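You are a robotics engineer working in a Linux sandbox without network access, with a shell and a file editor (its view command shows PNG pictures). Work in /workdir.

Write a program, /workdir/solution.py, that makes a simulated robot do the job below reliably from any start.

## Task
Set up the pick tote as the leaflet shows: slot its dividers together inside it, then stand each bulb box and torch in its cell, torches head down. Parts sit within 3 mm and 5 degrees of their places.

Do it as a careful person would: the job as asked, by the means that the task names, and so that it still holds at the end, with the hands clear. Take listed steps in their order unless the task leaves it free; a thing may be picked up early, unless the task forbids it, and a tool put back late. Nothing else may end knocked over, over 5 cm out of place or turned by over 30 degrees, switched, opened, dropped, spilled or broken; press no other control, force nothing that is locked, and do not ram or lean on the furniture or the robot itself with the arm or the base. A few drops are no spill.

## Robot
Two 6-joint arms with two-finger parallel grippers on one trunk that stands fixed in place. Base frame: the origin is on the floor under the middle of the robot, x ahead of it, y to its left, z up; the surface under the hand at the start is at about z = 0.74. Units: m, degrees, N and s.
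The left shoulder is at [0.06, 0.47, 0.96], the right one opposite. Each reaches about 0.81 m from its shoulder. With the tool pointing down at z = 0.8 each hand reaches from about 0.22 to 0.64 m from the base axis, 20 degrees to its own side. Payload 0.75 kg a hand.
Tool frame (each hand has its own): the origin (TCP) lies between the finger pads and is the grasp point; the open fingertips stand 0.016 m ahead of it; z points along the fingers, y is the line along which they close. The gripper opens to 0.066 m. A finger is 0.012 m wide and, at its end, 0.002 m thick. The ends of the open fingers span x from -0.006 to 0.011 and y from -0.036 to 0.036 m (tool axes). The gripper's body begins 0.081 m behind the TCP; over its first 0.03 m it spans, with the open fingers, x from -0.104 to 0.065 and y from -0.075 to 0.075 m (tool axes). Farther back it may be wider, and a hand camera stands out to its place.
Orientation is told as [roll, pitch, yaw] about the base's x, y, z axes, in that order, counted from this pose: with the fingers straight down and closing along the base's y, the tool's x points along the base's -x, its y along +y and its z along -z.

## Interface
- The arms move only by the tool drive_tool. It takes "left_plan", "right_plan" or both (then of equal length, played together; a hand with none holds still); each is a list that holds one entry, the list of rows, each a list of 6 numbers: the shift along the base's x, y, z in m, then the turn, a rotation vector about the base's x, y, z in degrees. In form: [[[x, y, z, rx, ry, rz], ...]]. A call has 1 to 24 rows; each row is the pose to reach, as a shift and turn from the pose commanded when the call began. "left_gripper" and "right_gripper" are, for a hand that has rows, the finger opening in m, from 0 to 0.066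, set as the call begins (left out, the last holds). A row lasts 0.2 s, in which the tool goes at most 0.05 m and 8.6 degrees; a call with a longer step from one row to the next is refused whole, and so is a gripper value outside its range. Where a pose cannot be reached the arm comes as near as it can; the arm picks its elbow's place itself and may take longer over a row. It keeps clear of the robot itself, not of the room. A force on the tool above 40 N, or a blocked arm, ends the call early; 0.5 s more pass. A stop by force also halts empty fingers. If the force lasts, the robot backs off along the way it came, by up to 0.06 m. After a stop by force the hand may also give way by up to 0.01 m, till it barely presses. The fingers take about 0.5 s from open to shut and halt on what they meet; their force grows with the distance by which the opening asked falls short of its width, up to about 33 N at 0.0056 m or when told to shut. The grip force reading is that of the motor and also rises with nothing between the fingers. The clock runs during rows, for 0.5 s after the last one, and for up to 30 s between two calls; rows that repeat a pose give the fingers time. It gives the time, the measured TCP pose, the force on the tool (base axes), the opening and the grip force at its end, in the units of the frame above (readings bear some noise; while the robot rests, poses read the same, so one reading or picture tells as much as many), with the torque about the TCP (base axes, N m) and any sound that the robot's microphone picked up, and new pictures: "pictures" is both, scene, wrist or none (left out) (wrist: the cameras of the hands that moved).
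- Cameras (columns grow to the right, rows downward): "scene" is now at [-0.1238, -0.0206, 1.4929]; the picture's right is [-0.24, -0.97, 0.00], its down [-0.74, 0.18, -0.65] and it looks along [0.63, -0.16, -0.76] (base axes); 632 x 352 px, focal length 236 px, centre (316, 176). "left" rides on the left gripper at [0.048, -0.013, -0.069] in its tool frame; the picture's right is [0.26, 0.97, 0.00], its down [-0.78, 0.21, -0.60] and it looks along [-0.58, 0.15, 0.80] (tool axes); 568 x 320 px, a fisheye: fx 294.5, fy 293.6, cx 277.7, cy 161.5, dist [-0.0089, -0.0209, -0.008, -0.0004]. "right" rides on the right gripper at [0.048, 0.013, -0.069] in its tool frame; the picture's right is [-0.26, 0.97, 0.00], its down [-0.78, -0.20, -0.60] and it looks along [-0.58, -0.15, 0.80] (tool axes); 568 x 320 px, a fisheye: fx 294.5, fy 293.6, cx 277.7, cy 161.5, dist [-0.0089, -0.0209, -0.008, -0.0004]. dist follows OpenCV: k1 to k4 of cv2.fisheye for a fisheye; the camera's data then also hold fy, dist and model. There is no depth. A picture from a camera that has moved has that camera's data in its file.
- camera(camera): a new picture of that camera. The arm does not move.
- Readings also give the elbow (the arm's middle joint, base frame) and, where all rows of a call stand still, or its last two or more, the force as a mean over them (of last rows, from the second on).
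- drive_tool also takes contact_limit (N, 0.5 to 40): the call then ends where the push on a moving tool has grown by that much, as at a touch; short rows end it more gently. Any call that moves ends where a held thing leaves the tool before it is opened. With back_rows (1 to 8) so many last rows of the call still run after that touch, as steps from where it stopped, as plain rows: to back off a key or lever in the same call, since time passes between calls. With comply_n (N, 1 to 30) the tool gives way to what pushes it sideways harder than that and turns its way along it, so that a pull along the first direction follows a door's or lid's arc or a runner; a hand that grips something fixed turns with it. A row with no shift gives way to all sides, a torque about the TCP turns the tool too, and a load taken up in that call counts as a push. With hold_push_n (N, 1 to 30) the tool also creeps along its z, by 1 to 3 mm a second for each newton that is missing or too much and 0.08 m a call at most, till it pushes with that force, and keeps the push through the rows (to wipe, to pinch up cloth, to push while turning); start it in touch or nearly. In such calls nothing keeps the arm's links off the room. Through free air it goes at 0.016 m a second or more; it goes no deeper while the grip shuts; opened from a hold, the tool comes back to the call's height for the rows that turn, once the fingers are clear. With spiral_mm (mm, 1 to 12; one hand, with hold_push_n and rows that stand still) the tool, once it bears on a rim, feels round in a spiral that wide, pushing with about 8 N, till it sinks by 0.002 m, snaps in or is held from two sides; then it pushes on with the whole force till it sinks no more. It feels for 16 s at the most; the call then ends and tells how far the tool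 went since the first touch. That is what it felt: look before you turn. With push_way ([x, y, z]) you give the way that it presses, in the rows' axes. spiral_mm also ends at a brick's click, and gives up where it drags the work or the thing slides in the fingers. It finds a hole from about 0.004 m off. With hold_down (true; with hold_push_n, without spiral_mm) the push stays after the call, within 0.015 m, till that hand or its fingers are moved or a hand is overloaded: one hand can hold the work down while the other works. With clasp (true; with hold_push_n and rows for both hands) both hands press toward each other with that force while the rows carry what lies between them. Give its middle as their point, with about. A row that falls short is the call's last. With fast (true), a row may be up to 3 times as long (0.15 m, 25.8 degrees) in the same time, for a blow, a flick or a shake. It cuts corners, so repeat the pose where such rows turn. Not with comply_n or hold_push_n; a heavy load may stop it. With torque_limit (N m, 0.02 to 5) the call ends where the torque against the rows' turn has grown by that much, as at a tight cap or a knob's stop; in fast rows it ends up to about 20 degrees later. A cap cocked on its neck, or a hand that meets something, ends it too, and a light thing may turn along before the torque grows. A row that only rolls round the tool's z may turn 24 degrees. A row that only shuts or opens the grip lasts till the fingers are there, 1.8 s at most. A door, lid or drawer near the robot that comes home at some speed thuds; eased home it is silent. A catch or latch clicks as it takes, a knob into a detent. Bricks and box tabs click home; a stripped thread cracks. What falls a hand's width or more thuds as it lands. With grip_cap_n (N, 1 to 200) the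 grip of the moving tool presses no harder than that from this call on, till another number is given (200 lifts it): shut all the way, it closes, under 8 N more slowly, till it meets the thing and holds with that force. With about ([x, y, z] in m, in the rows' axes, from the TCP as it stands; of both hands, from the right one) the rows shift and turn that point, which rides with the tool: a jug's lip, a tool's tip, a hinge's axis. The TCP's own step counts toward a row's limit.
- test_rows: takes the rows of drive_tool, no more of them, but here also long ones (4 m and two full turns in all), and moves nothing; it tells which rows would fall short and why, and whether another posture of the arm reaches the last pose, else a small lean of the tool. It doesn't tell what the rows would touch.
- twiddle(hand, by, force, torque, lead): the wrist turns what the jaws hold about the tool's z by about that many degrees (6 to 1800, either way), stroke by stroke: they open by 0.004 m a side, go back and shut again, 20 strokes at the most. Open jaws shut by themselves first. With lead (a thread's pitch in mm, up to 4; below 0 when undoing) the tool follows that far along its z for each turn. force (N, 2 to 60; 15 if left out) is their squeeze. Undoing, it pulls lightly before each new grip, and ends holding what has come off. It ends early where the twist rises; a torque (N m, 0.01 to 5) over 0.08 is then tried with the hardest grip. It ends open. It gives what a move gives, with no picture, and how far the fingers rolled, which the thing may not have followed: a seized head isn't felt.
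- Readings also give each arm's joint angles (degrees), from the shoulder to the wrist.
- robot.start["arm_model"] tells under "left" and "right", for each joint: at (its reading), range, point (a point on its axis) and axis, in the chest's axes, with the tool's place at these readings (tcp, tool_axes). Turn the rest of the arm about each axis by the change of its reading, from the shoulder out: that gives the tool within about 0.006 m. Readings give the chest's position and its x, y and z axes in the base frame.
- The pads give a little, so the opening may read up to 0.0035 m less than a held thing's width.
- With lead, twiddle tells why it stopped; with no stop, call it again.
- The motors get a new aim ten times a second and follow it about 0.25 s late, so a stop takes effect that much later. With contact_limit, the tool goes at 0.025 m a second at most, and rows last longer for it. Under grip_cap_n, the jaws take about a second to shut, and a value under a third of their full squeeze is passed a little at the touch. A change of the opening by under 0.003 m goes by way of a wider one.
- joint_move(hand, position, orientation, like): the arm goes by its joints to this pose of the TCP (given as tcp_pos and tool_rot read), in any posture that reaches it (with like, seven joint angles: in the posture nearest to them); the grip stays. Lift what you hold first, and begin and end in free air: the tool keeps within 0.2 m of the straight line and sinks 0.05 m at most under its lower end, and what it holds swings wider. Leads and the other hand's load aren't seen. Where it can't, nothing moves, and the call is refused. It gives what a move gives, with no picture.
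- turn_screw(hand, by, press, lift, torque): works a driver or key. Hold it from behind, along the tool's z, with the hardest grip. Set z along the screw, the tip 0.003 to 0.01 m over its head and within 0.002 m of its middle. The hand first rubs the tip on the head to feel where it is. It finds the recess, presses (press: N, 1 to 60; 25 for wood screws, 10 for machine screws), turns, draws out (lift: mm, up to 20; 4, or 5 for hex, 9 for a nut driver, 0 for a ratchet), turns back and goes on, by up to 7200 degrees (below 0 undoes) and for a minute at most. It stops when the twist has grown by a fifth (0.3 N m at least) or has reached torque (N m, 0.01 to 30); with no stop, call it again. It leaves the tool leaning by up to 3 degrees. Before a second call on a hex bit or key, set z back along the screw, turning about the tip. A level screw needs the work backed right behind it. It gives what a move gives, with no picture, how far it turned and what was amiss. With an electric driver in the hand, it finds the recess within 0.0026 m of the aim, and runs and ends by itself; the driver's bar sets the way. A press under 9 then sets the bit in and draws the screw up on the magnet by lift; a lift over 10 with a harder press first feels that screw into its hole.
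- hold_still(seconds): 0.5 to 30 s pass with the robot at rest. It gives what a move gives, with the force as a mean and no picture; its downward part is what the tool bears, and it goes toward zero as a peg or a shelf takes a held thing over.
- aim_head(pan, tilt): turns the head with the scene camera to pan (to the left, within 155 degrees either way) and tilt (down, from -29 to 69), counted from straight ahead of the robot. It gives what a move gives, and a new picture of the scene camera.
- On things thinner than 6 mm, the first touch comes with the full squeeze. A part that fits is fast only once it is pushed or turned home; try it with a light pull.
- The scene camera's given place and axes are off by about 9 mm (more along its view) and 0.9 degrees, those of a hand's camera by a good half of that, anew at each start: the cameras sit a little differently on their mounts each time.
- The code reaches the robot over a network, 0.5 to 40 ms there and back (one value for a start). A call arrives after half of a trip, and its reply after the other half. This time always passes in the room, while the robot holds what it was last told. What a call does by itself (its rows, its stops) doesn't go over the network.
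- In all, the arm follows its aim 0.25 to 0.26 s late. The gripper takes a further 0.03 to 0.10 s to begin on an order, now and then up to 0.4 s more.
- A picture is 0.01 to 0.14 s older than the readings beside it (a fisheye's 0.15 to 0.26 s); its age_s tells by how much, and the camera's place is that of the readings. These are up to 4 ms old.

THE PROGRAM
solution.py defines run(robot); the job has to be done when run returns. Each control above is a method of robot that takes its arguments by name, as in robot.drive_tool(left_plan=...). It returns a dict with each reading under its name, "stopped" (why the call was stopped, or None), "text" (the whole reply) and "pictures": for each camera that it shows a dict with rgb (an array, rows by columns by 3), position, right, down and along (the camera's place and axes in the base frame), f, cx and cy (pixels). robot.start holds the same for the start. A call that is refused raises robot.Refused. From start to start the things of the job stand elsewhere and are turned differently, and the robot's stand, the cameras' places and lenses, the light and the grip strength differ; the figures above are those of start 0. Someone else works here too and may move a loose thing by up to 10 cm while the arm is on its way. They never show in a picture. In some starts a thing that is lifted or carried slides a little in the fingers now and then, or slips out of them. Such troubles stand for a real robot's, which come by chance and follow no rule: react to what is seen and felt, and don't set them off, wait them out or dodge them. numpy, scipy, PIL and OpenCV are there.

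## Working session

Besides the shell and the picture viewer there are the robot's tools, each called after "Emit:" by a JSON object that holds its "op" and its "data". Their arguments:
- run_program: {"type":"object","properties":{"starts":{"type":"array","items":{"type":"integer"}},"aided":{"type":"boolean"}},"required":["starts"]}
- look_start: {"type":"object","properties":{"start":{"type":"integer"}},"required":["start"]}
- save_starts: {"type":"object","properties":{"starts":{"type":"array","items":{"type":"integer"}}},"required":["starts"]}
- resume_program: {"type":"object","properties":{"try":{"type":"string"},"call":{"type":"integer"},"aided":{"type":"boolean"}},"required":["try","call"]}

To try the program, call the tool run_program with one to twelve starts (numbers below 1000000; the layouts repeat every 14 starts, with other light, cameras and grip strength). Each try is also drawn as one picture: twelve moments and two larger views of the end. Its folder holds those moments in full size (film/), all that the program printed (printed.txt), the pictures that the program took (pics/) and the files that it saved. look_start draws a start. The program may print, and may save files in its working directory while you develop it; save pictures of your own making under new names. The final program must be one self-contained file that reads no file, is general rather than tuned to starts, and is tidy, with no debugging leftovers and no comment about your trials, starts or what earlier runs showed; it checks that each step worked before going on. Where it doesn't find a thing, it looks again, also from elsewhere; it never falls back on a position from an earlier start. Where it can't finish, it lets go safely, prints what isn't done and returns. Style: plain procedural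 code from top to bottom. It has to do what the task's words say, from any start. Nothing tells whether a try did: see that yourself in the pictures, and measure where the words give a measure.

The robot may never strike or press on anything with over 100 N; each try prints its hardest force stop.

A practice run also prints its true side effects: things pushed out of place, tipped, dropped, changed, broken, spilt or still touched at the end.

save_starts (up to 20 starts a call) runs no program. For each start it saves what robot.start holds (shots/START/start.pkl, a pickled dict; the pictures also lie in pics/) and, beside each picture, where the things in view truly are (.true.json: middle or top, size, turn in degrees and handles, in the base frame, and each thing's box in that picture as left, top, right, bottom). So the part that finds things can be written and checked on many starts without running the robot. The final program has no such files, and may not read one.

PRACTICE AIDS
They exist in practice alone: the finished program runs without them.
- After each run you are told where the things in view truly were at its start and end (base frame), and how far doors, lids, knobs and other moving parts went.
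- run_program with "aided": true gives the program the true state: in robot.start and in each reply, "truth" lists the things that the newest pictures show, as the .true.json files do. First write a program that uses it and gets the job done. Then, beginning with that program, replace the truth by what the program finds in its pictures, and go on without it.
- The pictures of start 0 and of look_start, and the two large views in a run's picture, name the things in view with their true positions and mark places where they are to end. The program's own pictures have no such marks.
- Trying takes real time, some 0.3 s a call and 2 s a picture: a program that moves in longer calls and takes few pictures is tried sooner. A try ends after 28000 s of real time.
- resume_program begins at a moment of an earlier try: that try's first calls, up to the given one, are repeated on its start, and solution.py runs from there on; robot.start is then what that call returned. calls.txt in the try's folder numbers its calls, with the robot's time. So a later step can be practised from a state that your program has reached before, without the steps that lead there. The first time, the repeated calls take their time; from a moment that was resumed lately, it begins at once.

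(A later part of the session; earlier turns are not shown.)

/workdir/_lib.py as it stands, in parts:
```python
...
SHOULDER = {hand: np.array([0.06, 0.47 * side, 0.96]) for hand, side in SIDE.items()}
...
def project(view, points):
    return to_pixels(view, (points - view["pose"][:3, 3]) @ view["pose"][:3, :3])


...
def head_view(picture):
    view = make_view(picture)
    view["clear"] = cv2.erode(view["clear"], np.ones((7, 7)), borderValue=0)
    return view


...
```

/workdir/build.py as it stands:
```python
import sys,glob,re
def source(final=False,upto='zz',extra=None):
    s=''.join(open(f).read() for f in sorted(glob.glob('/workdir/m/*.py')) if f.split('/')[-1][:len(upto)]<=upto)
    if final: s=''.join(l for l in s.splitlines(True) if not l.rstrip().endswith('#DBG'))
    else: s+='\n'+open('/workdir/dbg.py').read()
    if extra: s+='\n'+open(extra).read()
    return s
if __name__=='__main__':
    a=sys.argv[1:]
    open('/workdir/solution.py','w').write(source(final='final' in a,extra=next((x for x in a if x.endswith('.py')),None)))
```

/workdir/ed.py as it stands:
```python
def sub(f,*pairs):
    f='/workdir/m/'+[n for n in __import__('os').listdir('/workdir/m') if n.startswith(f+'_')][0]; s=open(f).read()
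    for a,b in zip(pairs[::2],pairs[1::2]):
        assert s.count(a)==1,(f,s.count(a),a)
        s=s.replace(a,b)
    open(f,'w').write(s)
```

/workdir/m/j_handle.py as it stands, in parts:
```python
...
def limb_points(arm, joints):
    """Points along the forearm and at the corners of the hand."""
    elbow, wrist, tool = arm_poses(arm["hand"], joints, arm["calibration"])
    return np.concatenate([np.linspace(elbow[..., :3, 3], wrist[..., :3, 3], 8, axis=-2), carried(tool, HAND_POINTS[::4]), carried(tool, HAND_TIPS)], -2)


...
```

```bash
cd /workdir && cat m/d_vision.py | head -150; cat m/e_room.py
```

```text
# ---------------------------------------------------------------- pictures

def make_view(picture):
    rgb = picture["rgb"].astype(np.float32)
    left, _, right = np.linalg.svd(np.array([picture["right"], picture["down"], picture["along"]]).T)
    pose = shift(*picture["position"])
    pose[:3, :3] = left @ right
    return dict(image=cv2.GaussianBlur(rgb, (0, 0), 0.6), pose=pose, lens=picture.get("dist"),
                focal=np.array([picture["f"], picture.get("fy", picture["f"])]),
                centre=np.array([picture["cx"], picture["cy"]]), clear=np.ones(rgb.shape[:2], np.uint8))


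def bulge(lens, angle):
    square = angle * angle
    return 1 + square * (lens[0] + square * (lens[1] + square * (lens[2] + square * lens[3])))


def to_pixels(view, local):
    """Pixels of points given in the camera's frame."""
    if view["lens"] is None:
        scale = 1 / np.maximum(local[..., 2], 1e-3)
    else:
        radius = np.hypot(local[..., 0], local[..., 1]) + 1e-9
        angle = np.minimum(np.arctan2(radius, local[..., 2]), 1.5)
        scale = angle * bulge(view["lens"], angle) / radius
    return local[..., :2] * scale[..., None] * view["focal"] + view["centre"]


def project(view, points):
    return to_pixels(view, (points - view["pose"][:3, 3]) @ view["pose"][:3, :3])


def rays_of(view, pixels):
    flat = (pixels - view["centre"]) / view["focal"]
    radius = length(flat) + 1e-9
    angle = np.arctan(radius)
    if view["lens"] is not None:
        for _ in range(6):
            angle = np.minimum(radius / bulge(view["lens"], angle), 1.4)
    local = np.concatenate([flat * (np.sin(angle) / radius)[..., None], np.cos(angle)[..., None]], -1)
    return local @ view["pose"][:3, :3].T


def sample(image, pixels):
    """The image at these pixels, interpolated; zero outside it."""
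    flat = pixels.reshape(-1, 2).astype(np.float32)
    grid = np.resize(flat, (len(flat) // 1024 + 1, 1024, 2)) if len(flat) else np.zeros((1, 1, 2), np.float32)
    values = cv2.remap(image, grid, None, cv2.INTER_LINEAR).reshape((-1,) + image.shape[2:])
    return values[:len(flat)].reshape(pixels.shape[:-1] + image.shape[2:])


def mask_fingers(view, mount, opening):
    """Marks where a hand camera sees neither the fingers nor the rim of its lens."""
    clear = np.zeros(view["clear"].shape, np.uint8)
    cv2.circle(clear, tuple(int(c) for c in view["centre"]), int(0.97 * view["focal"][0]), 1, -1)
    for corners, _ in finger_parts(opening):
        outline = np.linspace(corners[:, None], corners[None], 5).reshape(-1, 3)
        pixels = to_pixels(view, carried(inverse(mount), outline))
        cv2.fillConvexPoly(clear, cv2.convexHull(pixels.round().astype(np.int32)), 0)
    view["clear"] = view["clear"] & cv2.erode(clear, np.ones((7, 7)), borderValue=0)


# ---------------------------------------------------------------- fitting shapes to edges

SHAPE_ERROR = 0.0003


def expected_edges(view, targets, things):
    """Points on the targets' edges that this view should show, with the change of colour across each."""
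    eye = view["pose"][:3, 3]
    edges = np.vstack([t["shape"]["edges"] @ t["pose"][:3, :3].T + [t["pose"][:3, 3], *np.zeros((3, 3))] for t in targets])
    facing = np.einsum("nij,nj->ni", edges[:, 2:], eye - edges[:, 0]) > 0
    sharp = (edges[:, 2] * edges[:, 3]).sum(1) < 0.93
    edges = edges[(facing[:, 0] != facing[:, 1]) | (facing[:, 0] & sharp)]
    ends = project(view, np.stack([edges[:, 0], edges[:, 0] + edges[:, 1]]))
    spans = length(ends[1] - ends[0]) * sample(view["clear"], np.linspace(*ends, 5)).any(0)
    marks = np.arange(1.0, spans.sum(), np.clip(spans.sum() / 800, 2.5, 5))
    piece = np.searchsorted(np.cumsum(spans), marks)
    points = edges[piece, 0] + edges[piece, 1] * ((np.cumsum(spans)[piece] - marks) / spans[piece])[:, None]
    pixels = project(view, points)
    keep = sample(view["clear"], pixels) > 0
    points, pixels, along = points[keep], pixels[keep], unit(project(view, points + 0.01 * edges[piece, 1]) - pixels)[keep]
    across = along[:, ::-1] * [-1, 1]
    probes = pixels + np.array([-1.3, -0.15, 0.15, 1.3])[:, None, None] * across
    depth, _, colour, _ = cast(things, eye, rays_of(view, probes.reshape(-1, 2)))
    depth, colour = depth.reshape(4, -1), colour.reshape(4, -1, 3)
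    change = colour[2] - colour[1]
    contrast = length(change) / (colour[1] + colour[2] + 20).mean(1)
    distance = length(points - eye)
    keep = np.abs(depth[1:3].min(0) - distance) < 0.001 + 0.012 * distance
    if "any_colour" in view:
        keep, contrast = keep & (contrast > 0), np.full(len(keep), 0.3)
    keep &= (contrast > 0.2) & (length(colour[0] - colour[1]) < 8) & (length(colour[3] - colour[2]) < 8)
    return dict(points=points[keep], pixels=pixels[keep], along=along[keep], across=across[keep],
                change=unit(change[keep]), contrast=contrast[keep])


def edge_profiles(view, edges, reach):
    """Pixel by pixel across each expected edge point: how far off an edge of the right colours lies, and how strong it is."""
    steps = np.arange(-reach - 2.0, reach + 3)
    grid = (edges["pixels"][:, None, None] + steps[:, None, None] * edges["across"][:, None, None]
            + np.array([-1.2, 0, 1.2])[:, None] * edges["along"][:, None, None])
    colour = sample(view["image"], grid).mean(2)
    change = colour[:, 2:] - colour[:, :-2]
    slope = length(change) if "any_colour" in view else np.einsum("nsk,nk->ns", change, edges["change"])
    strength = slope / (colour[:, 1:-1].mean(2) + 12) * (sample(view["clear"], grid[:, 1:-1, 1]) > 0)
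    before, top, after, strength = slope[:, :-2], slope[:, 1:-1], slope[:, 2:], strength[:, 1:-1]
    fine = np.clip(0.5 * (before - after) / np.minimum(before - 2 * top + after, -1e-6), -0.6, 0.6)
    return steps[2:-2] + fine, strength * (top >= before) * (top > after) * (strength > 0.07)


def find_edges(view, edges, reach):
    """For each expected edge point, how many pixels across it the edge lies, and how sure that is."""
    offsets, strength = edge_profiles(view, edges, reach)
    score = np.minimum(strength / (0.6 * edges["contrast"][:, None]), 1) * np.exp(-1.4 * (offsets / (reach + 0.5)) ** 2)
    best = np.arange(len(score)), score.argmax(1)
    return offsets[best], np.minimum(strength[best] / 0.3, 1)


def edge_slopes(view, edges, pivot):
    """How the edge points move across themselves in the picture when they are nudged about the pivot."""
    points = edges["points"]
    slopes = ((project(view, points + 1e-5 * np.eye(3)[:, None]) - edges["pixels"]) * edges["across"]).sum(-1).T / 1e-5
    return np.hstack([slopes, np.cross(points - pivot, slopes)])


def fit_edges(mover, views, targets, things, doubt, reaches, prior=None):
    """Moves a thing or a view till the targets' edges lie on those in the pictures.

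    doubt is the covariance of the mover's pose about prior. Returns the number of edge points that agree, the number
    expected, and the weight (inverse covariance) that the pictures give to the pose.
    """
    prior = mover["pose"] if prior is None else prior
    sign, hold = -1 if "image" in mover else 1, inverse(doubt)
    for reach in reaches:
        found = []
        for view in views:
            edges = expected_edges(view, targets, things)
            found.append(np.c_[(*find_edges(view, edges, reach), sign * edge_slopes(view, edges, mover["pose"][:3, 3]))])
        found = np.vstack(found)
        slack = np.hypot(1, SHAPE_ERROR * length(found[:, 2:5]))
        error, sure, slopes, step = found[:, 0] / slack, found[:, 1], found[:, 2:] / slack[:, None], np.zeros(6)
        for k in range(6):
            scale = max(0.6, reach / 2.5 * 0.75 ** k)
            trust = sure / (1 + ((error - slopes @ step) / scale) ** 2) ** 2 / (2 * scale) ** 2
            weight = (slopes.T * trust) @ slopes
            step = np.linalg.solve(weight + hold, (slopes.T * trust) @ error + hold @ offset(prior, mover["pose"]))
        mover["pose"] = nudge(mover["pose"], step)


# ---------------------------------------------------------------- room for the arms

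CELL, GRID = 0.0015, (700, 1300)
GRID_CORNER = np.array([0.0, -0.975])
BASE_PLATE = (0.165, 0.6, 0.855)
PAD = np.array([0.0035, 0.0, 0.009])
HAND_BLOCKS = [(-0.03, 0.03, -0.076, 0.076, -0.1, -0.075), (-0.106, -0.055, -0.024, 0.024, -0.135, -0.085),
               (0.037, 0.066, -0.028, 0.028, -0.09, -0.06), (-0.033, 0.033, -0.03, 0.03, -0.225, -0.1)]


def height_map(things):
    """The top of everything on the table, and of the robot's own base, on a grid."""
    heights = np.full(GRID, TABLE_Z, np.float32)
    heights[:round(BASE_PLATE[0] / CELL), np.abs(np.arange(GRID[1]) * CELL + GRID_CORNER[1]) < BASE_PLATE[1]] = BASE_PLATE[2]
    for thing in things:
        if thing["kind"] == "table":
            continue
        for corners, planes in zip(thing["shape"]["parts"], thing["shape"]["planes"].swapaxes(0, 1)):
            corners, planes = carried(thing["pose"], corners), planes @ inverse(thing["pose"])
            cells = np.clip(((corners[:, :2] - GRID_CORNER) / CELL).round().astype(np.int32), 0, np.array(GRID) - 1)
            low, high = cells.min(0), cells.max(0) + 1
            inside = np.zeros(high - low, np.uint8)
            cv2.fillConvexPoly(inside, cv2.convexHull((cells - low)[:, ::-1].copy()), 1)
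            x, y = np.mgrid[low[0]:high[0], low[1]:high[1]] * CELL + GRID_CORNER[:, None, None]
            top = np.full(x.shape, corners[:, 2].max())
            for a, b, c, d in planes[planes[:, 2] > 0.2]:
                top = np.minimum(top, -(a * x + b * y + d) / c)
            window = heights[low[0]:high[0], low[1]:high[1]]
            window[:] = np.maximum(window, top * inside)
    return {0: heights}


def ground_map(things):
    """The level on which things stand: the table, the board and the floor of the tote."""
    return height_map(of_kind(things, "board") + [dict(tote, shape=TOTE_FLOOR) for tote in of_kind(things, "tote")])


def depth_under(room, points, margin):
    """How far points lie under the tops of things that have been grown by a margin in mm."""
    if margin not in room:
        size = 2 * round(margin / 1000 / CELL) + 1
        kernel = cv2.getStructuringElement(cv2.MORPH_ELLIPSE if size < 12 else cv2.MORPH_RECT, (size, size))
        room[margin] = cv2.dilate(room[0], kernel) + margin / 1000
    cells = ((points[..., :2] - GRID_CORNER.astype(np.float32)) / np.float32(CELL) + 0.5).astype(np.int32)
    return room[margin][np.clip(cells[..., 0], 0, GRID[0] - 1), np.clip(cells[..., 1], 0, GRID[1] - 1)] - points[..., 2]


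def finger_points(opening):
    levels = np.r_[np.linspace(0.0158, -0.03, 11), -0.04, -0.05, -0.064]
    x0, x1, t0, t1 = (np.interp(-levels, -FINGER[:, 0], FINGER[:, k]) for k in range(1, 5))
    return np.vstack([np.c_[x, side * (opening / 2 + t), levels] for side in (-1, 1) for x in (x0, x1) for t in (t0, t1)])


def hand_points():
    points = []
    for extent in HAND_BLOCKS:
        axes = [np.linspace(a, b, int((b - a) / 0.024) + 2) for a, b in zip(extent[::2], extent[1::2])]
        points += [p for p in itertools.product(*axes) if any(c in (axis[0], axis[-1]) for c, axis in zip(p, axes))]
    return np.array(points)


HAND_POINTS = hand_points()
HAND_TIPS = np.array([(0, 0, 0.016), (0, 0.076, -0.09), (0, -0.076, -0.09), (-0.106, 0, -0.11), (0.066, 0, -0.07)])


def touches(room, poses, points, margin):
    return (depth_under(room, carried(poses.astype(np.float32), points.astype(np.float32)), margin) > 0).any(-1)


def arm_touches(room, arm, joints):
    """Whether the forearm comes near a thing, or the hand near the arm's own base."""
    elbow, wrist, tool = arm_poses(arm["hand"], joints, arm["calibration"])
    line = np.linspace(elbow[..., :3, 3], wrist[..., :3, 3], 6, axis=-2)
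    from_base = length(carried(tool, HAND_TIPS)[..., :2] - SHOULDER[arm["hand"]][:2])
    return (depth_under(room, line, 48) > 0).any(-1) | (from_base < 0.14).any(-1)


def path_is_free(room, arm, path):
    """Whether the arm, and what it holds, passes well clear of everything."""
    tools = arm_poses(arm["hand"], path, arm["calibration"])[2]
    points = np.vstack([HAND_POINTS, finger_points(arm["opening"])[::3]])
    if arm["load"] is not None:
        points = np.vstack([points, carried(arm["in_hand"], arm["load"]["shape"]["points"][::2])])
    return not (touches(room, tools, points, arm["margin"]).any() or arm_touches(room, arm, path).any())
```

```bash
cd /workdir && grep -n "something was moved" -B3 runs/018_start35/dbg.txt | cut -c1-170 | head -40; ls runs/018_start35/pics | grep scene | grep png | head -40 | tr '\n' ' '; cat m/c_arm.py | head -60; cat mont.py | head -30
```

```text
595-   anchor right blur 2.8 [(241, 280)] [ 0.2   0.17 -0.08 -0.04 -0.11  0.07] True
596-   tote 156/183 [-0.  -0.4 -0.   0.   0.   0. ]
597-  look 87 right t=685 [  85.   34.   76.  -52.   54. -103.] w 0.0658
598:DONE something was moved False misfit 9.00
599:The orange bulb box: something was moved.
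--
609-   anchor right blur 2.7 [(209, 250)] [ 0.17  0.12 -0.11  0.04 -0.02  0.11] True
610-   tote 135/159 [-0.1 -0.5  0.  -0.   0.   0. ]
611-  look 90 right t=734 [  83.   37.   71.  -43.   55. -111.] w 0.0658
612:DONE something was moved False misfit 9.00
613:The orange bulb box: something was moved.
--
623-   anchor right blur 2.7 [(187, 222)] [ 0.27  0.09 -0.23  0.02 -0.02  0.11] True
624-   tote 148/173 [ 0.1 -0.3  0.  -0.   0.  -0. ]
625-  look 93 right t=774 [  82.   39.   68.  -43.   55. -113.] w 0.0658
626:DONE something was moved False misfit 9.00
627:The orange bulb box: something was moved.
--
637-   anchor right blur 2.7 [(163, 208)] [ 0.22  0.04 -0.14 -0.   -0.02  0.16] True
638-   tote 121/149 [ 0.3 -0.2  0.  -0.   0.   0. ]
639-  look 96 right t=809 [  81.   39.   65.  -34.   59. -119.] w 0.0658
640:DONE something was moved False misfit 9.00
641:The orange bulb box: something was moved.
--
651-   anchor right blur 2.6 [(352, 411)] [-0.2   0.27  0.1  -0.11 -0.04  0.29] True
652-   tote 164/208 [ 0.1 -0.2 -0.   0.  -0.   0. ]
653-  look 99 right t=844 [ 81.  40.  63. -34.  61.  60.] w 0.0658
654:DONE something was moved False misfit 9.00
655:The orange bulb box: something was moved.
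--
665-   anchor right blur 2.6 [(372, 428)] [-0.2   0.25  0.14 -0.1  -0.05  0.19] True
666-   tote 187/215 [ 0.2 -0.1 -0.   0.  -0.   0.1]
667-  look 102 right t=872 [ 78.  44.  52. -25.  69.  51.] w 0.0658
668:DONE something was moved False misfit 9.00
669:The orange bulb box: something was moved.
--
679-   anchor right blur 2.7 [(234, 270)] [ 0.19  0.24 -0.16 -0.01 -0.03  0.18] True
680-   tote 152/180 [ 0.2 -0.2 -0.  -0.   0.   0. ]
681-  look 105 right t=906 [  85.   34.   76.  -52.   54. -102.] w 0.0658
682:DONE something was moved False misfit 9.00
000_scene.png 005_scene.png 075_scene.png 129_scene.png 211_scene.png 262_scene.png 316_scene.png 372_scene.png 407_scene.png 446_scene.png 449_scene.png 462_scene.png 465_scene.png 476_scene.png 479_scene.png 490_scene.png 493_scene.png 503_scene.png 505_scene.png 515_scene.png 517_scene.png 528_scene.png 531_scene.png 541_scene.png 584_scene.png 619_scene.png 656_scene.png 687_scene.png 721_scene.png 759_scene.png 795_scene.png 830_scene.png 

# ---------------------------------------------------------------- arm model

HANDS = ("right", "left")
SIDE = dict(left=1, right=-1)
SHOULDER = {hand: np.array([0.06, 0.47 * side, 0.96]) for hand, side in SIDE.items()}
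TOOL_DOWN = spin("y", 180)
HAND_LENGTH, LINK, ELBOW_AHEAD = 0.1997, 0.3, 0.05955
LOWEST = np.array([-170, -95, 24, -150, 12, -168])
HIGHEST = np.array([170, 68, 172, 150, 122, 168])

# Calibration of an arm: joint zeros, camera mount, shift and tilt of the shoulder, two link lengths.
ZEROS, MOUNT, FOOT, LINKS = slice(0, 6), slice(6, 12), slice(12, 18), slice(18, 20)
NOMINAL = np.zeros(20)
DOUBT = np.r_[2, 2, 2, 5, 2.5, 2.5, [0.008] * 3, [0.009] * 3, 0.016, 0.016, 0.006, 0.01, 0.01, 0.001, 0.0012, 0.0012]
MODEL_NOISE = spread(0.6, 0.6, 0.6, 0.18, 0.18, 0.18)


def shoulder_pose(hand, calibration):
    return nudge(shift(*SHOULDER[hand]), calibration[..., FOOT])


def arm_poses(hand, joints, calibration=NOMINAL):
    """Poses of elbow, wrist and tool at these joint readings."""
    q = np.moveaxis(joints + calibration[..., ZEROS], -1, 0)
    upper, fore = np.moveaxis(LINK + calibration[..., LINKS], -1, 0)
    elbow = shoulder_pose(hand, calibration) @ spin("z", q[0]) @ spin("y", q[1]) @ shift(ELBOW_AHEAD, 0, upper)
    wrist = elbow @ spin("y", q[2]) @ shift(z=fore)
    return elbow, wrist, wrist @ spin("z", q[3]) @ spin("y", q[4]) @ spin("z", q[5]) @ shift(z=HAND_LENGTH)


def joints_for(hand, tool, calibration=NOMINAL):
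    """Joint readings that put the tool at this pose; out of reach, the arm is returned stretched."""
    local = inverse(shoulder_pose(hand, calibration)) @ tool
    x, y, z = np.moveaxis(local[..., :3, 3] - HAND_LENGTH * local[..., :3, 2], -1, 0)
    upper, fore = LINK + calibration[LINKS]
    kink, upper = np.arctan2(ELBOW_AHEAD, upper), np.hypot(ELBOW_AHEAD, upper)
    bend = np.arccos(np.clip((x * x + y * y + z * z - upper ** 2 - fore ** 2) / (2 * upper * fore), -1, 1))
    rise = np.arctan2(np.hypot(x, y), z) - np.arctan2(fore * np.sin(bend), upper + fore * np.cos(bend))
    waist, pitch, elbow = np.degrees([np.arctan2(y, x), rise - kink, bend + kink])
    rest = spin("y", -pitch - elbow) @ spin("z", -waist) @ local
    wrist = np.degrees([np.arctan2(rest[..., 1, 2], rest[..., 0, 2]), np.arccos(np.clip(rest[..., 2, 2], -1, 1)),
                        np.arctan2(rest[..., 2, 1], -rest[..., 2, 0])])
    return np.stack([waist, pitch, elbow, *wrist], -1) - calibration[ZEROS]


def joint_room(joints):
    """Degrees left to the nearest joint limit."""
    return np.minimum(joints - LOWEST, HIGHEST - joints).min(-1)


def read_tool(hand, reply):
    pose = shift(*reply[hand + "_tcp_pos"])
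    pose[:3, :3] = Rotation.from_euler("xyz", reply[hand + "_tool_rot"], degrees=True).as_matrix()
    return pose @ TOOL_DOWN


def camera_mount(hand, calibration):
    """Pose of the hand camera in the tool frame."""
import sys,cv2,numpy as np,os
def mont(files,out,cols=2,scale=1.6,rot=False,gamma=1.0):
    ims=[]
    for f in files:
        im=cv2.imread(f)
        if rot: im=im[::-1,::-1]
        if gamma!=1: im=(255*(im/255.)**gamma).astype(np.uint8)
        im=cv2.resize(im,None,fx=scale,fy=scale,interpolation=cv2.INTER_CUBIC)
        cv2.putText(im,os.path.basename(f)[:-4],(5,18),0,0.6,(0,255,255),1)
        ims.append(im)
    h=max(i.shape[0] for i in ims);w=max(i.shape[1] for i in ims)
    ims=[cv2.copyMakeBorder(i,0,h-i.shape[0],0,w-i.shape[1],0) for i in ims]
    while len(ims)%cols: ims.append(np.zeros_like(ims[0]))
    cv2.imwrite(out,np.vstack([np.hstack(ims[i:i+cols]) for i in range(0,len(ims),cols)]))
if __name__=='__main__':
    import argparse,glob
    a=argparse.ArgumentParser();a.add_argument('d');a.add_argument('n',nargs='+');a.add_argument('-o',default='view/a.png');a.add_argument('-c',type=int,default=2);a.add_argument('-s',type=float,default=1.5);a.add_argument('-r',action='store_true');a.add_argument('-g',type=float,default=1.0)
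    a=a.parse_args()
    fs=[]
    for n in a.n: fs+=sorted(glob.glob(f'{a.d}/{n}*.png'))
    mont(fs,a.o,a.c,a.s,a.r,a.g)
```

```bash
cd /workdir && python3 mont.py runs/018_start35/pics 446_scene 449_scene 462_scene 465_scene -s 1.2
```

```text
(no output)
```

View /workdir/view/a.png

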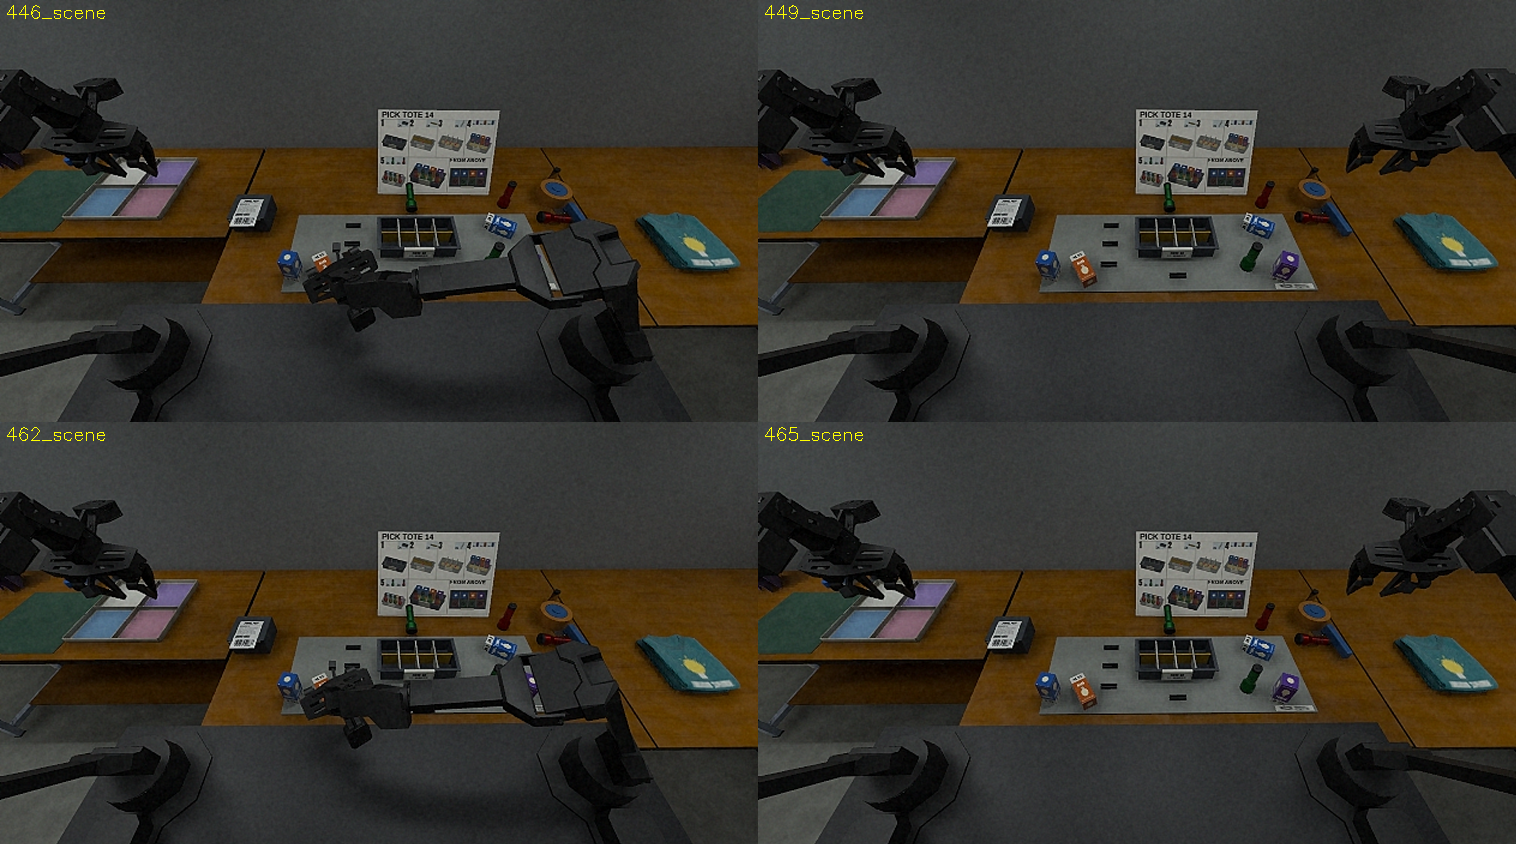

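```bash
cd /workdir && sed -n 150,248p m/d_vision.py; grep -n "def head_view" -A14 m/g_survey.py; grep -n "def classify" -A28 m/h_items.py
```

```text
        mover["pose"] = nudge(mover["pose"], step)
    return int(((sure > 0) & (np.abs(error - slopes @ step) < 0.9)).sum()), len(error), weight


# ---------------------------------------------------------------- searching by colour

HUES = dict(red=(-22, 7), orange=(9, 25), wood=(25, 38.5), yellow=(38.5, 58), green=(85, 165), blue=(196, 236), purple=(244, 300))
LOOKS = list(HUES) + ["dark", "grey", "bright"]

# How well a pixel of each look agrees with a surface of each tint.
AGREES = dict(tote=dict(dark=1, grey=-0.5, bright=-1, wood=-1, yellow=-1),
              board=dict(grey=1, bright=0.6, dark=-1, wood=-1, yellow=-1),
              wood=dict(wood=1, grey=-0.7, bright=-0.3, dark=-0.2),
              white=dict(bright=1, grey=0.2, wood=-1, yellow=-1, dark=-0.3),
              yellow=dict(yellow=1, grey=-0.7, bright=-0.7, dark=-0.7, wood=-0.5),
              black=dict(dark=0.7, grey=-0.5, bright=-0.7, wood=-0.7, red=-0.5, green=-0.5),
              handle=dict(blue=1, grey=-0.5, bright=-0.5, wood=-0.7, dark=-0.3),
              tape=dict(wood=0.1, grey=-0.5, blue=-0.5),
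              paper=dict(bright=1, grey=-0.3, wood=-1, dark=-0.3),
              **{name: {name: 1, "wood": -0.7, "grey": -0.4, "bright": -0.3, "dark": -0.2}
                 for name in ("blue", "orange", "purple", "red", "green")})
AGREEMENT = np.array([[AGREES[tint.split("_")[0]].get(look, 0) for look in LOOKS] for tint in COLOURS], np.float32)


def ramp(value, low, high):
    return np.clip((value - low) / (high - low), 0, 1)


def neutral_colour(pixels):
    """The colour of the grey board among these pixels."""
    pixels = pixels[(pixels.max(1) < 1.15 * pixels.min(1)) & (pixels.max(1) > 70)]
    return np.median(pixels, 0) if len(pixels) > 20 else np.full(3, 110.0)


def classify(view, neutral):
    """Stores for each pixel how much it has of each look."""
    image = (view["image"] / neutral * [0.975, 1, 0.985]).astype(np.float32)
    hue, saturation, value = cv2.split(cv2.cvtColor(image, cv2.COLOR_RGB2HSV))
    hue = np.where(hue > 320, hue - 360, hue) - 12 * (saturation - 0.6)
    colourful = ramp(saturation * value / (value + 0.06), 0.24, 0.37)
    looks = [colourful * ramp(hue, low - 1.5, low + 1.5) * ramp(hue, high + 1.5, high - 1.5) for low, high in HUES.values()]
    dark = np.maximum(ramp(value, 0.7, 0.55), ramp(image[..., 2] / (image[..., 0] + 0.01), 1.07, 1.13) * ramp(value, 1.1, 0.9))
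    bright = ramp(value, 1.2, 1.4)
    looks += [(1 - colourful) * share for share in (dark, (1 - dark) * (1 - bright), (1 - dark) * bright)]
    view["looks"], view["neutral"] = np.stack(looks, -1) * view["clear"][..., None], neutral


def agreement_maps(view, tints, blur=0.0):
    maps = {tint: view["looks"] @ AGREEMENT[tint] for tint in np.unique(tints)}
    return {tint: cv2.GaussianBlur(image, (0, 0), blur) if blur else image for tint, image in maps.items()}


def colour_score(view, maps, patches, poses):
    """For each pose of the patches in the camera's frame, the area that agrees with the picture less the area that doesn't."""
    poses = poses.astype(np.float32)
    local = carried(poses, patches["points"].astype(np.float32))
    facing = np.maximum(-(unit(local) * (patches["normals"].astype(np.float32) @ poses[:, :3, :3].swapaxes(1, 2))).sum(-1), 0)
    pixels, weight = to_pixels(view, local), facing * patches["patch"]
    return sum((sample(image, pixels[:, patches["point_tints"] == tint]) * weight[:, patches["point_tints"] == tint]).sum(1)
               for tint, image in maps.items())


def anneal(score, guesses, jitter, rounds=8, keep=12, brood=8):
    """Random search from a population of guesses. jitter is a square root of the first round's covariance."""
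    values = score(guesses)
    for k in range(rounds):
        best = np.argsort(-values)[:keep]
        children = np.repeat(guesses[best], brood, 0)
        children += RANDOM.normal(size=children.shape) @ jitter.T * 0.75 ** k * RANDOM.uniform(0.3, 1.3, (len(children), 1))
        guesses, values = np.vstack([guesses[best], children]), np.r_[values[best], score(children)]
    return guesses[values.argmax()], values.max()


def flat_poses(places, z):
    return shift(places[..., 0], places[..., 1], z) @ spin("z", places[..., 2])


def scene_patches(things, eye):
    """Patches of the things, in the world frame, that are not hidden from this eye. Small things count for more."""
    points = np.vstack([carried(t["pose"], t["shape"]["points"]) for t in things])
    normals = np.vstack([t["shape"]["normals"] @ t["pose"][:3, :3].T for t in things])
    tints = np.concatenate([t["shape"]["point_tints"] for t in things])
    area = np.concatenate([np.full(len(t["shape"]["points"]), t["shape"]["patch"]) for t in things])
    seen = cast(things, eye, unit(points - eye))[0] > length(points - eye) - 0.003
    return dict(points=points[seen], normals=normals[seen], point_tints=tints[seen], patch=np.sqrt(area[seen]))


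def search_camera(view, things, doubt):
    """Moves the view, within its doubt, to where the colours of the things agree best with the picture."""
    prior, root = view["pose"], np.linalg.cholesky(doubt)
    patches = scene_patches(things, prior[:3, 3])
    fair = 0.7 * view["clear"].astype(np.float32)
    steps, scale = np.vstack([np.zeros(6), RANDOM.normal(size=(400, 6))]), 0.6
    for blur in (5.0, 1.5):
        maps = {tint: image - fair for tint, image in agreement_maps(view, patches["point_tints"], blur).items()}
        step, _ = anneal(lambda s: colour_score(view, maps, patches, inverse(nudge(prior, s @ root.T))) - 0.003 * (s * s).sum(1),
                         steps, scale * np.eye(6), 7)
        steps, scale = step + 0.15 * RANDOM.normal(size=(60, 6)), 0.15
    view["pose"] = nudge(prior, root @ step)
16:def head_view(picture):
17-    view = make_view(picture)
18-    view["clear"] = cv2.erode(view["clear"], np.ones((7, 7)), borderValue=0)
19-    return view
20-
21-
22-def board_colour(view, things):
23-    """The board's colour in this view, from the pixels that should show it."""
24-    pixels = np.stack(np.mgrid[0:view["clear"].shape[1]:6, 0:view["clear"].shape[0]:6], -1).reshape(-1, 2)
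25-    pixels = pixels[view["clear"][pixels[:, 1], pixels[:, 0]] > 0]
26-    x, y = pixels[cast(things, view["pose"][:3, 3], rays_of(view, pixels))[1] == TINT["board"]].T
27-    return view["image"][y, x]
28-
29-
30-def search_flat(view, patches, z, xs, ys, yaws):
```

```bash
cd /workdir && cat m/f_motion.py
```

```text
# ---------------------------------------------------------------- moving the arms

WIDE_OPEN = 0.066
SIDEWAYS_FIRST = np.array([1, 1, 0.35])
FRICTION = np.array([0.33, 0.75, 0.4, 0.15, 0.15, 0.3])


def make_arm(robot, hand):
    """aim is what the motors were told; the joints come to rest at aim + sag + trim - friction * way."""
    arm = dict(robot=robot, hand=hand, calibration=NOMINAL, doubt=np.diag(DOUBT ** 2), sights=[], mounts=[],
               fix=np.eye(4), aim=None, aim_known=False, margin=40, load=None, in_hand=None, other=None, watched=False, lost_tote=False,
               servo=np.c_[np.zeros(6), FRICTION], servo_doubt=np.tile(np.diag([0.15, 0.12]) ** 2, (6, 1, 1)))
    take_reply(arm, robot.start)
    return arm


def take_reply(arm, reply):
    arm["reply"] = reply
    arm["joints"] = joints_for(arm["hand"], read_tool(arm["hand"], reply))
    arm["opening"] = reply[arm["hand"] + "_grip_width"]
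    if arm["load"] is not None:
        arm["load"]["pose"] = tool_pose(arm) @ arm["in_hand"]


def tool_pose(arm):
    return arm["fix"] @ arm_poses(arm["hand"], arm["joints"], arm["calibration"])[2]


def joints_to(arm, tool):
    return joints_for(arm["hand"], inverse(arm["fix"]) @ tool, arm["calibration"])


def sag(joints):
    """Degrees by which the soft joints give way under the arm's weight."""
    _, upper, elbow, roll, pitch, _ = np.radians(np.moveaxis(joints, -1, 0))
    sin, cos = np.sin(upper + elbow), np.cos(upper + elbow)
    at_elbow = 3.3 * sin + 0.59 * (sin * np.cos(pitch) + cos * np.sin(pitch) * np.cos(roll))
    return np.stack([0 * sin, 0.16 * (at_elbow + 5.79 * np.sin(upper + 0.196)), 0.2 * at_elbow,
                     -0.62 * sin * np.sin(pitch) * np.sin(roll),
                     0.59 * (cos * np.sin(pitch) + sin * np.cos(pitch) * np.cos(roll)), 0 * sin], -1)


def lag(arm, joints, way):
    """Reading less aim, once the joints have come to rest after moving this way."""
    return sag(joints) + arm["servo"][:, 0] - arm["servo"][:, 1] * way


def learn_lag(arm, way):
    for j in np.nonzero(np.abs(way) > 0.99)[0]:
        terms, doubt = np.array([1, -way[j]]), arm["servo_doubt"][j] + np.diag([0.05, 0.02]) ** 2
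        surprise = (arm["joints"] - arm["aim"] - lag(arm, arm["joints"], way))[j]
        gain = doubt @ terms / (terms @ doubt @ terms + 0.17 ** 2)
        arm["servo"][j] += gain * np.clip(surprise, -0.6, 0.6)
        arm["servo_doubt"][j] = doubt - np.outer(gain, terms @ doubt)


def step_sizes(hand, path):
    """Each step of a path of joints, as a share of the longest that a row may be."""
    tools = arm_poses(hand, path)[2]
    steps = offset(tools[1:], tools[:-1])
    return np.maximum(length(steps[:, :3]) / 0.05, np.degrees(length(steps[:, 3:])) / 8.6)


def refined(path, pieces):
    return np.vstack([np.linspace(a, b, n + 1)[1:] for a, b, n in zip(path, path[1:], pieces)])


def timed(hand, corners, speed):
    """Rows along a path of joints that set off and arrive gently; speed is a share of the top speed."""
    path = np.vstack([corners[:1], refined(corners, np.abs(np.diff(corners, axis=0)).max(1).astype(int) // 3 + 1)])
    covered = np.r_[0, np.cumsum(step_sizes(hand, path) + 1e-6)] / speed
    full = int(np.ceil(max(covered[-1] - 1.4, 0)))
    shares = np.cumsum([0.5] + [1] * full + [0.55, 0.25, 0.1] if covered[-1] > 0.7 else [0.75, 0.25])
    return np.stack([np.interp(shares / shares[-1] * covered[-1], covered, column) for column in path.T], 1)


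def send(arm, aims, **options):
    """Plays motor aims as rows. Returns why the robot stopped early, or None."""
    hand = arm["hand"]
    for _ in range(3):
        aims = np.vstack([arm["aim"], aims])
        aims = refined(aims, (step_sizes(hand, aims) / 0.93).astype(int) + 1)
    for rows in np.array_split(aims, (len(aims) + 23) // 24):
        steps = offset(arm_poses(hand, rows)[2], arm_poses(hand, arm["aim"])[2])
        steps[:, 3:] = np.degrees(steps[:, 3:])
        take_reply(arm, arm["robot"].drive_tool(**{hand + "_plan": [steps.tolist()]}, **options))
        arm["aim"] = rows[-1]
        stopped = arm["reply"]["stopped"] or ("fell short" if np.abs(arm["joints"] - arm["aim"])[:5].max() > 7 else None)
        if stopped:
            print("   STOP", hand, stopped, arm["aim"], arm["joints"], arm["reply"]["text"][-300:])  #DBG
            arm["aim"], arm["aim_known"] = arm["joints"] - lag(arm, arm["joints"], 0), False
            return stopped
    return None


def follow(arm, corners, speed=0.6, free=True, **options):
    """Takes the joints through these corners, allowing for sag and friction. free says that nothing is touched."""
    path = timed(arm["hand"], np.vstack([arm["joints"], corners]), speed)
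    trailing, aims = arm["joints"], []
    for joints in path:
        trailing = np.clip(trailing, joints - 0.1, joints + 0.1)
        way = (joints - trailing) / 0.1
        aims.append(joints - lag(arm, joints, way))
    stopped = send(arm, aims + aims[-1:], **options)
    dbg_servo(arm, path, way, speed, free, stopped)  #DBG
    if free and not stopped and arm["aim_known"]:
        learn_lag(arm, way)
    return stopped


def straight(arm, start, goal):
    """Joints along a straight line between two tool poses."""
    step = offset(goal, start)
    count = int(length(step[:3]) / 0.012 + length(step[3:]) / 0.08) + 1
    return np.clip(joints_to(arm, nudge(start, np.outer(np.arange(1, count + 1) / count, step))), LOWEST - 6, HIGHEST + 3)


def glide(arm, goal, speed=0.3, **options):
    return follow(arm, straight(arm, tool_pose(arm), goal), speed, **options)


def come_down(arm, goal, **options):
    """Goes to a tool pose from straight above it, or from as high above it as the arm reaches."""
    above = shift(z=np.linspace(max(tool_pose(arm)[2, 3] - goal[2, 3], 0), 0, 16)) @ goal
    top = above[min((joint_room(joints_to(arm, above)) < -3).nonzero()[0].max(initial=-1) + 1, len(above) - 1)]
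    stopped = length(offset(top, tool_pose(arm))[:2]) > 0.012 and glide(arm, top, 0.25, **options)
    return stopped or glide(arm, goal, 0.25, **options)


def settle(arm, goal, points, tolerance, tries=5):
    """Corrects the arm till these points, given in the tool frame, are where the goal has them. Returns why it was stopped, or None."""
    for _ in range(tries):
        miss = length((carried(goal, points) - carried(tool_pose(arm), points)) * SIDEWAYS_FIRST).max()
        print("      settle %.2f" % (miss * 1000), (joints_to(arm, goal) - arm["joints"]).round(2))  #DBG
        stopped = miss > tolerance and glide(arm, goal, 0.15)
        if stopped or miss <= tolerance:
            return stopped or None
    return None


def set_fingers(arm, opening, **options):
    return send(arm, [arm["aim"]] * 3, **{arm["hand"] + "_gripper": float(opening)}, **options)


def take_aim(arm, joints):
    """Goes by the joints to a pose in free air, which also makes the motors' aim known."""
    tool = arm_poses(arm["hand"], joints)[2]
    turn = Rotation.from_matrix((tool @ TOOL_DOWN)[:3, :3]).as_euler("xyz", degrees=True)
    signs = np.where([1, 0, 0, 1, 0, 1], -SIDE[arm["hand"]], 1)
    take_reply(arm, arm["robot"].joint_move(hand=arm["hand"], position=tool[:3, 3].tolist(), orientation=turn.tolist(),
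                                            like=np.insert(joints * signs, 2, 0).tolist()))
    arm["aim"], arm["aim_known"] = joints, not arm["reply"]["stopped"]


def joints_near(arm, tool):
    """Joints for a tool pose, which is drawn in toward the shoulder, at the same height, if it is out of reach."""
    inward = unit((SHOULDER[arm["hand"]] - tool[:3, 3] + HAND_LENGTH * tool[:3, 2]) * [1, 1, 0])
    joints = joints_to(arm, shift(*np.outer(inward, np.arange(0, 0.3, 0.003))) @ tool)
    return np.clip(joints[(joints[:, 2] > LOWEST[2]).argmax()], LOWEST, HIGHEST)


def way_up(room, arm, joints):
    """Joints that take the tool straight up from here till the hand and its load are clear of everything."""
    tool, path = arm["fix"] @ arm_poses(arm["hand"], joints, arm["calibration"])[2], [joints]
    for rise in np.arange(0.015, 0.3, 0.015):
        if path_is_free(room, arm, np.array(path[-1:])):
            return np.array(path + [joints_near(arm, shift(z=rise + 0.01) @ tool)])
        path.append(joints_near(arm, shift(z=rise) @ tool))


def way_across(room, arm, start, goal):
    """Corners of a free path between two clear postures, by way of a higher one where the direct path is blocked."""
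    middle = (start + goal) / 2
    higher = [middle + [0, -back, bend, 0, 0, 0] for back in (6, 12, 20, 30, 45) for bend in (0, back / 2, back)]
    detours = [[]] + [[via] for via in higher]
    detours += [[np.r_[start[0], via[1:3], start[3:]], np.r_[goal[0], via[1:3], goal[3:]]] for via in higher]
    for detour in detours + [[np.r_[end[0], PARKED[1:3], end[3:]] for end in (start, goal)]]:
        corners = np.clip([start, *detour, goal], LOWEST - 6, HIGHEST + 3)
        if path_is_free(room, arm, refined(corners, [24] * len(corners))):
            break
    return corners


def airspace(arm, things):
    """The room for long moves, which stay higher than any loose thing can be, wherever it is."""
    return {0: np.maximum(height_map(without(things, arm["load"]))[0], BOARD_Z + HEIGHT["torch"])}


def rise(arm, things):
    rising = way_up(airspace(arm, things), arm, arm["joints"])
    stopped = follow(arm, rising, 0.35) if len(rising) > 2 else None
    if not arm["aim_known"]:
        take_aim(arm, arm["joints"] - lag(arm, arm["joints"], 0))
    return stopped


def travel(arm, things, goal, **options):
    """Up, and across to the lowest clear pose over the goal's joints."""
    stopped, room = rise(arm, things), airspace(arm, things)
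    arm["fix"] = np.eye(4)
    corners = way_across(room, arm, way_up(room, arm, arm["joints"])[-1], way_up(room, arm, goal)[-1])
    return stopped or follow(arm, corners, 0.75 if arm["load"] is None else 0.55, **options)


PARKED = np.array([0, -28, 108, 0, 85, 0])


def park(arm, things):
    if np.abs(arm["joints"] - PARKED).max() > 8:
        travel(arm, things, PARKED)
```

```bash
cd /workdir && python3 - <<'EOF'
from ed import sub
sub('j','''    """A new picture from the head, which has not moved since it took the view head."""
    view = dict(head_view(arm["robot"].camera(camera="scene")["pictures"]["scene"]), pose=head["pose"])
''','''    """A new picture from the head, which has not moved since it took the view head. The arms are masked in it."""
    view = dict(head_view(arm["robot"].camera(camera="scene")["pictures"]["scene"]), pose=head["pose"])
    for limb in (arm, arm["other"]):
        points = limb_points(limb, limb["joints"])
        points = np.vstack([np.linspace(SHOULDER[limb["hand"]], points[0], 8), points])
        for pixel, depth in zip(project(view, points), (points - view["pose"][:3, 3]) @ view["pose"][:3, 2]):
            if depth > 0.1:
                cv2.circle(view["clear"], tuple(int(c) for c in pixel), int(0.06 * view["focal"][0] / depth), 0, -1)
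''')
EOF
cat dev.py | head -60; cat dbg.py | head -70
```

```text
import build,pickle,json,time,sys,os
open('/workdir/_lib.py','w').write(build.source())
from _lib import *
import _lib as L
np.set_printoptions(precision=2,suppress=True,linewidth=190)
def grid(ims,cols,out='view/a.png'):
    h=max(i.shape[0] for i in ims);w=max(i.shape[1] for i in ims)
    ims=[cv2.copyMakeBorder(i,0,h-i.shape[0],0,w-i.shape[1],0) for i in ims]
    while len(ims)%cols: ims.append(np.zeros_like(ims[0]))
    cv2.imwrite(out,np.vstack([np.hstack(ims[i:i+cols]) for i in range(0,len(ims),cols)]))
CALS=pickle.load(open('/workdir/cal.pkl','rb'))
def oldcal(s,h):
    x=CALS[s,h]; return np.r_[x[:6],x[24:30],x[6:9]/1000,np.radians(x[9:12]),x[30:33]/1000,np.radians(x[33:35]),0,x[35:37]/1000]
def oldview(s,h,r):
    v=make_view(r['pictures'][h]); v['joints']=joints_for(h,read_tool(h,r)); v['pose']=camera_pose(h,v['joints'],oldcal(s,h)); v['hand']=h; v['w']=r[h+'_grip_width']
    mask_fingers(v,camera_mount(h,oldcal(s,h)),v['w']); return v
def truth(s): return json.load(open(f'/workdir/shots/{s%14}/pics/000_scene.true.json'))['things']
NAMES={'candle bulb box':('box','blue'),'oven bulb box':('box','orange'),'fridge bulb box':('box','purple'),'red pocket torch':('torch','red'),'green pocket torch':('torch','green')}
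def true_kit(s):
    b=[t for t in truth(s) if t['name']=='tote kit board'][0]['centre']; B=shift(b[0],b[1],BOARD_Z)
    return [make_thing('table',table_shape(),B),make_thing('board',board_shape(),B),make_thing('tote',tote_shape(),B@shift(TOTE_AHEAD))]+[make_thing(k,long_shape() if k=='long' else short_shape(),B@shift(x,y)) for k,x,y in STANDS]
def true_items(s):
    out=[]
    for t in truth(s):
        if t['name'] in NAMES:
            k,c=NAMES[t['name']]; P=shift(*t['centre'])@spin('z',t['yaw'])@shift(z=-HEIGHT[k]/2)
            out.append(dict(make_thing(k,(box_shape if k=='box' else torch_shape)(c),P,c),tilt=t['tilt'],centre=np.array(t['centre']),yaw=t['yaw']))
    return out
import glob,io,contextlib
def survey(s):
    log=pickle.load(open(sorted(glob.glob(f'/workdir/runs/01[12]_start{s}/log.pkl'))[-1],'rb'))
    K=make_kit(log['kit']); sv=log['sv']; sv['image']=sv['image'].astype(np.float32); classify(sv,neutral_colour(board_colour(sv,K))); V=[sv]
    for h in HANDS:
        for v in log[h]['views']: v['image']=v['image'].astype(np.float32); classify(v,log[h]['neutral']); V.append(v)
    return log,K,V
def compare(s,K,items):
    M=true_kit(s)[1]['pose']@inverse(K[1]['pose']); out=[]
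    for t in true_items(s):
        c=[(length(carried(M,middle(i)[None])[0]-t['centre']),i) for i in items if i['colour']==t['colour'] and i['pose'] is not None]
        if not c: out.append(t['colour']+' MISSING'); continue
        d,i=min(c,key=lambda a:a[0]); dy=((heading(M@i['pose'])-t['yaw']+45)%90-45) if t['kind']=='box' and t['tilt']<3 else 0
        out.append('%s %.0fmm t%d/%d y%d f%.1f'%(t['colour'][:3],d*1e3,t['tilt'],lean(i['pose']),dy,i.get('fit',0)))
    return out
def found_things(s):
    k=pickle.load(open(f'/workdir/view/k{s}.pkl','rb')); K=make_kit(k[1][2]); SH=dict(leaflet=leaflet_shape,gun=tape_gun_shape,feeder=feeder_shape)
    return K+[make_thing(kk,SH[kk]() if kk in SH else (box_shape if kk=='box' else torch_shape)(c),P,c) for kk,c,P in k[7:]]
_SH={}
def shape_of(k,c):
    if (k,c) not in _SH:
        _SH[k,c]=(box_shape if k=='box' else torch_shape)(c) if k in('box','torch') else dict(table=table_shape,board=board_shape,tote=tote_shape,long=long_shape,short=short_shape,leaflet=leaflet_shape,gun=tape_gun_shape,feeder=feeder_shape)[k]()
    return _SH[k,c]
def state(run,n):
    r,s=run.split('_'); fs=sorted(glob.glob('/workdir/runs/%03d_start%s/st/*.pkl'%(int(r),s))); d=pickle.load(open(fs[n-1 if n>0 else n],'rb'))
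    things=[dict(t,drags=0,shape=shape_of(t['kind'],t['colour'])) for t in d['things']]; arm=d['arm']; arm['load']=things[d['load'][0]] if d['load'] else None
    v=d['view']; v['image']=v['image'].astype(np.float32); classify(v,arm['neutral']); v['sides']=[dict(x,image=x['image'].astype(np.float32)) for x in d.get('sides',[])]; return arm,v,things
def nstates(run):
    r,s=run.split('_'); return len(glob.glob('/workdir/runs/%03d_start%s/st/*.pkl'%(int(r),s)))
def servo_log(run):
    out=[]
    with open(run+'/servo.pkl','rb') as f:
def draw(view,things,targets=None,s=2,gamma=0.7):
    im=cv2.resize((255*(np.clip(view['image'],0,255)/255)**gamma).astype(np.uint8)[...,::-1],None,fx=s,fy=s,interpolation=cv2.INTER_CUBIC)
    e=expected_edges(view,targets or things,things); off,w=find_edges(view,e,2)
    for u,o,ww in zip(e['pixels'],off,w): cv2.circle(im,tuple(((u+0.5)*s-0.5).round().astype(int).tolist()),1,(0,255,0) if ww>0 and abs(o)<0.9 else (0,0,255),-1)
    return im
import builtins,pickle,time,os
if os.path.exists('solution.py') and 'runs' in os.getcwd():
    _log=open('dbg.txt','w',buffering=1)
    def print(*a,**k): builtins.print(*a,file=_log,**k)
np.set_printoptions(precision=2,suppress=True,linewidth=190)
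U=np.array([1e3,1e3,1e3,57.3,57.3,57.3])
def slim(v): return {k:(v[k].astype(np.float16) if k=='image' else v[k]) for k in v if k not in('looks','depth')}
_N=[0]
def small(v): return dict(slim(v),image=v['image'].round().astype(np.uint8))
def dbg_state(arm,view,things,sides=()):
    _N[0]+=1; print('  look',_N[0],arm['hand'],'t=%.0f'%arm['reply']['time_s'],arm['joints'].round(0),'w %.4f'%arm['opening'])
    if 'runs' not in os.getcwd(): return
    os.makedirs('st',exist_ok=True)
    pickle.dump(dict(view=small(view),sides=[small(v) for v in sides],arm={k:arm[k] for k in arm if k not in('robot','reply','load','other')},load=[i for i,t in enumerate(things) if t is arm['load']],things=[{k:t[k] for k in t if k not in('shape','views')} for t in things]),open('st/%03d.pkl'%_N[0],'wb'))
def dbg_show(view,things,sides=()):
    if sides and 'runs' in os.getcwd(): cv2.imwrite('st/%03d.jpg'%(_N[0]-1),draw(sides[0],things,[t for t in things if t['kind']!='table'],s=2))
    if 'runs' in os.getcwd(): cv2.imwrite('st/%03d.jpg'%_N[0],draw(view,things,[t for t in things if t['kind']!='table'],s=2))
def dbg_servo(arm,path,way,speed,free,stopped):
    if 'runs' in os.getcwd():
        with open('servo.pkl','ab') as f: pickle.dump(dict(hand=arm['hand'],path=path,way=way,speed=speed,free=free,stopped=stopped,aim=arm['aim'],joints=arm['joints'],known=arm['aim_known'],servo=arm['servo'].copy(),load=arm['load'] and arm['load']['kind']),f)
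```

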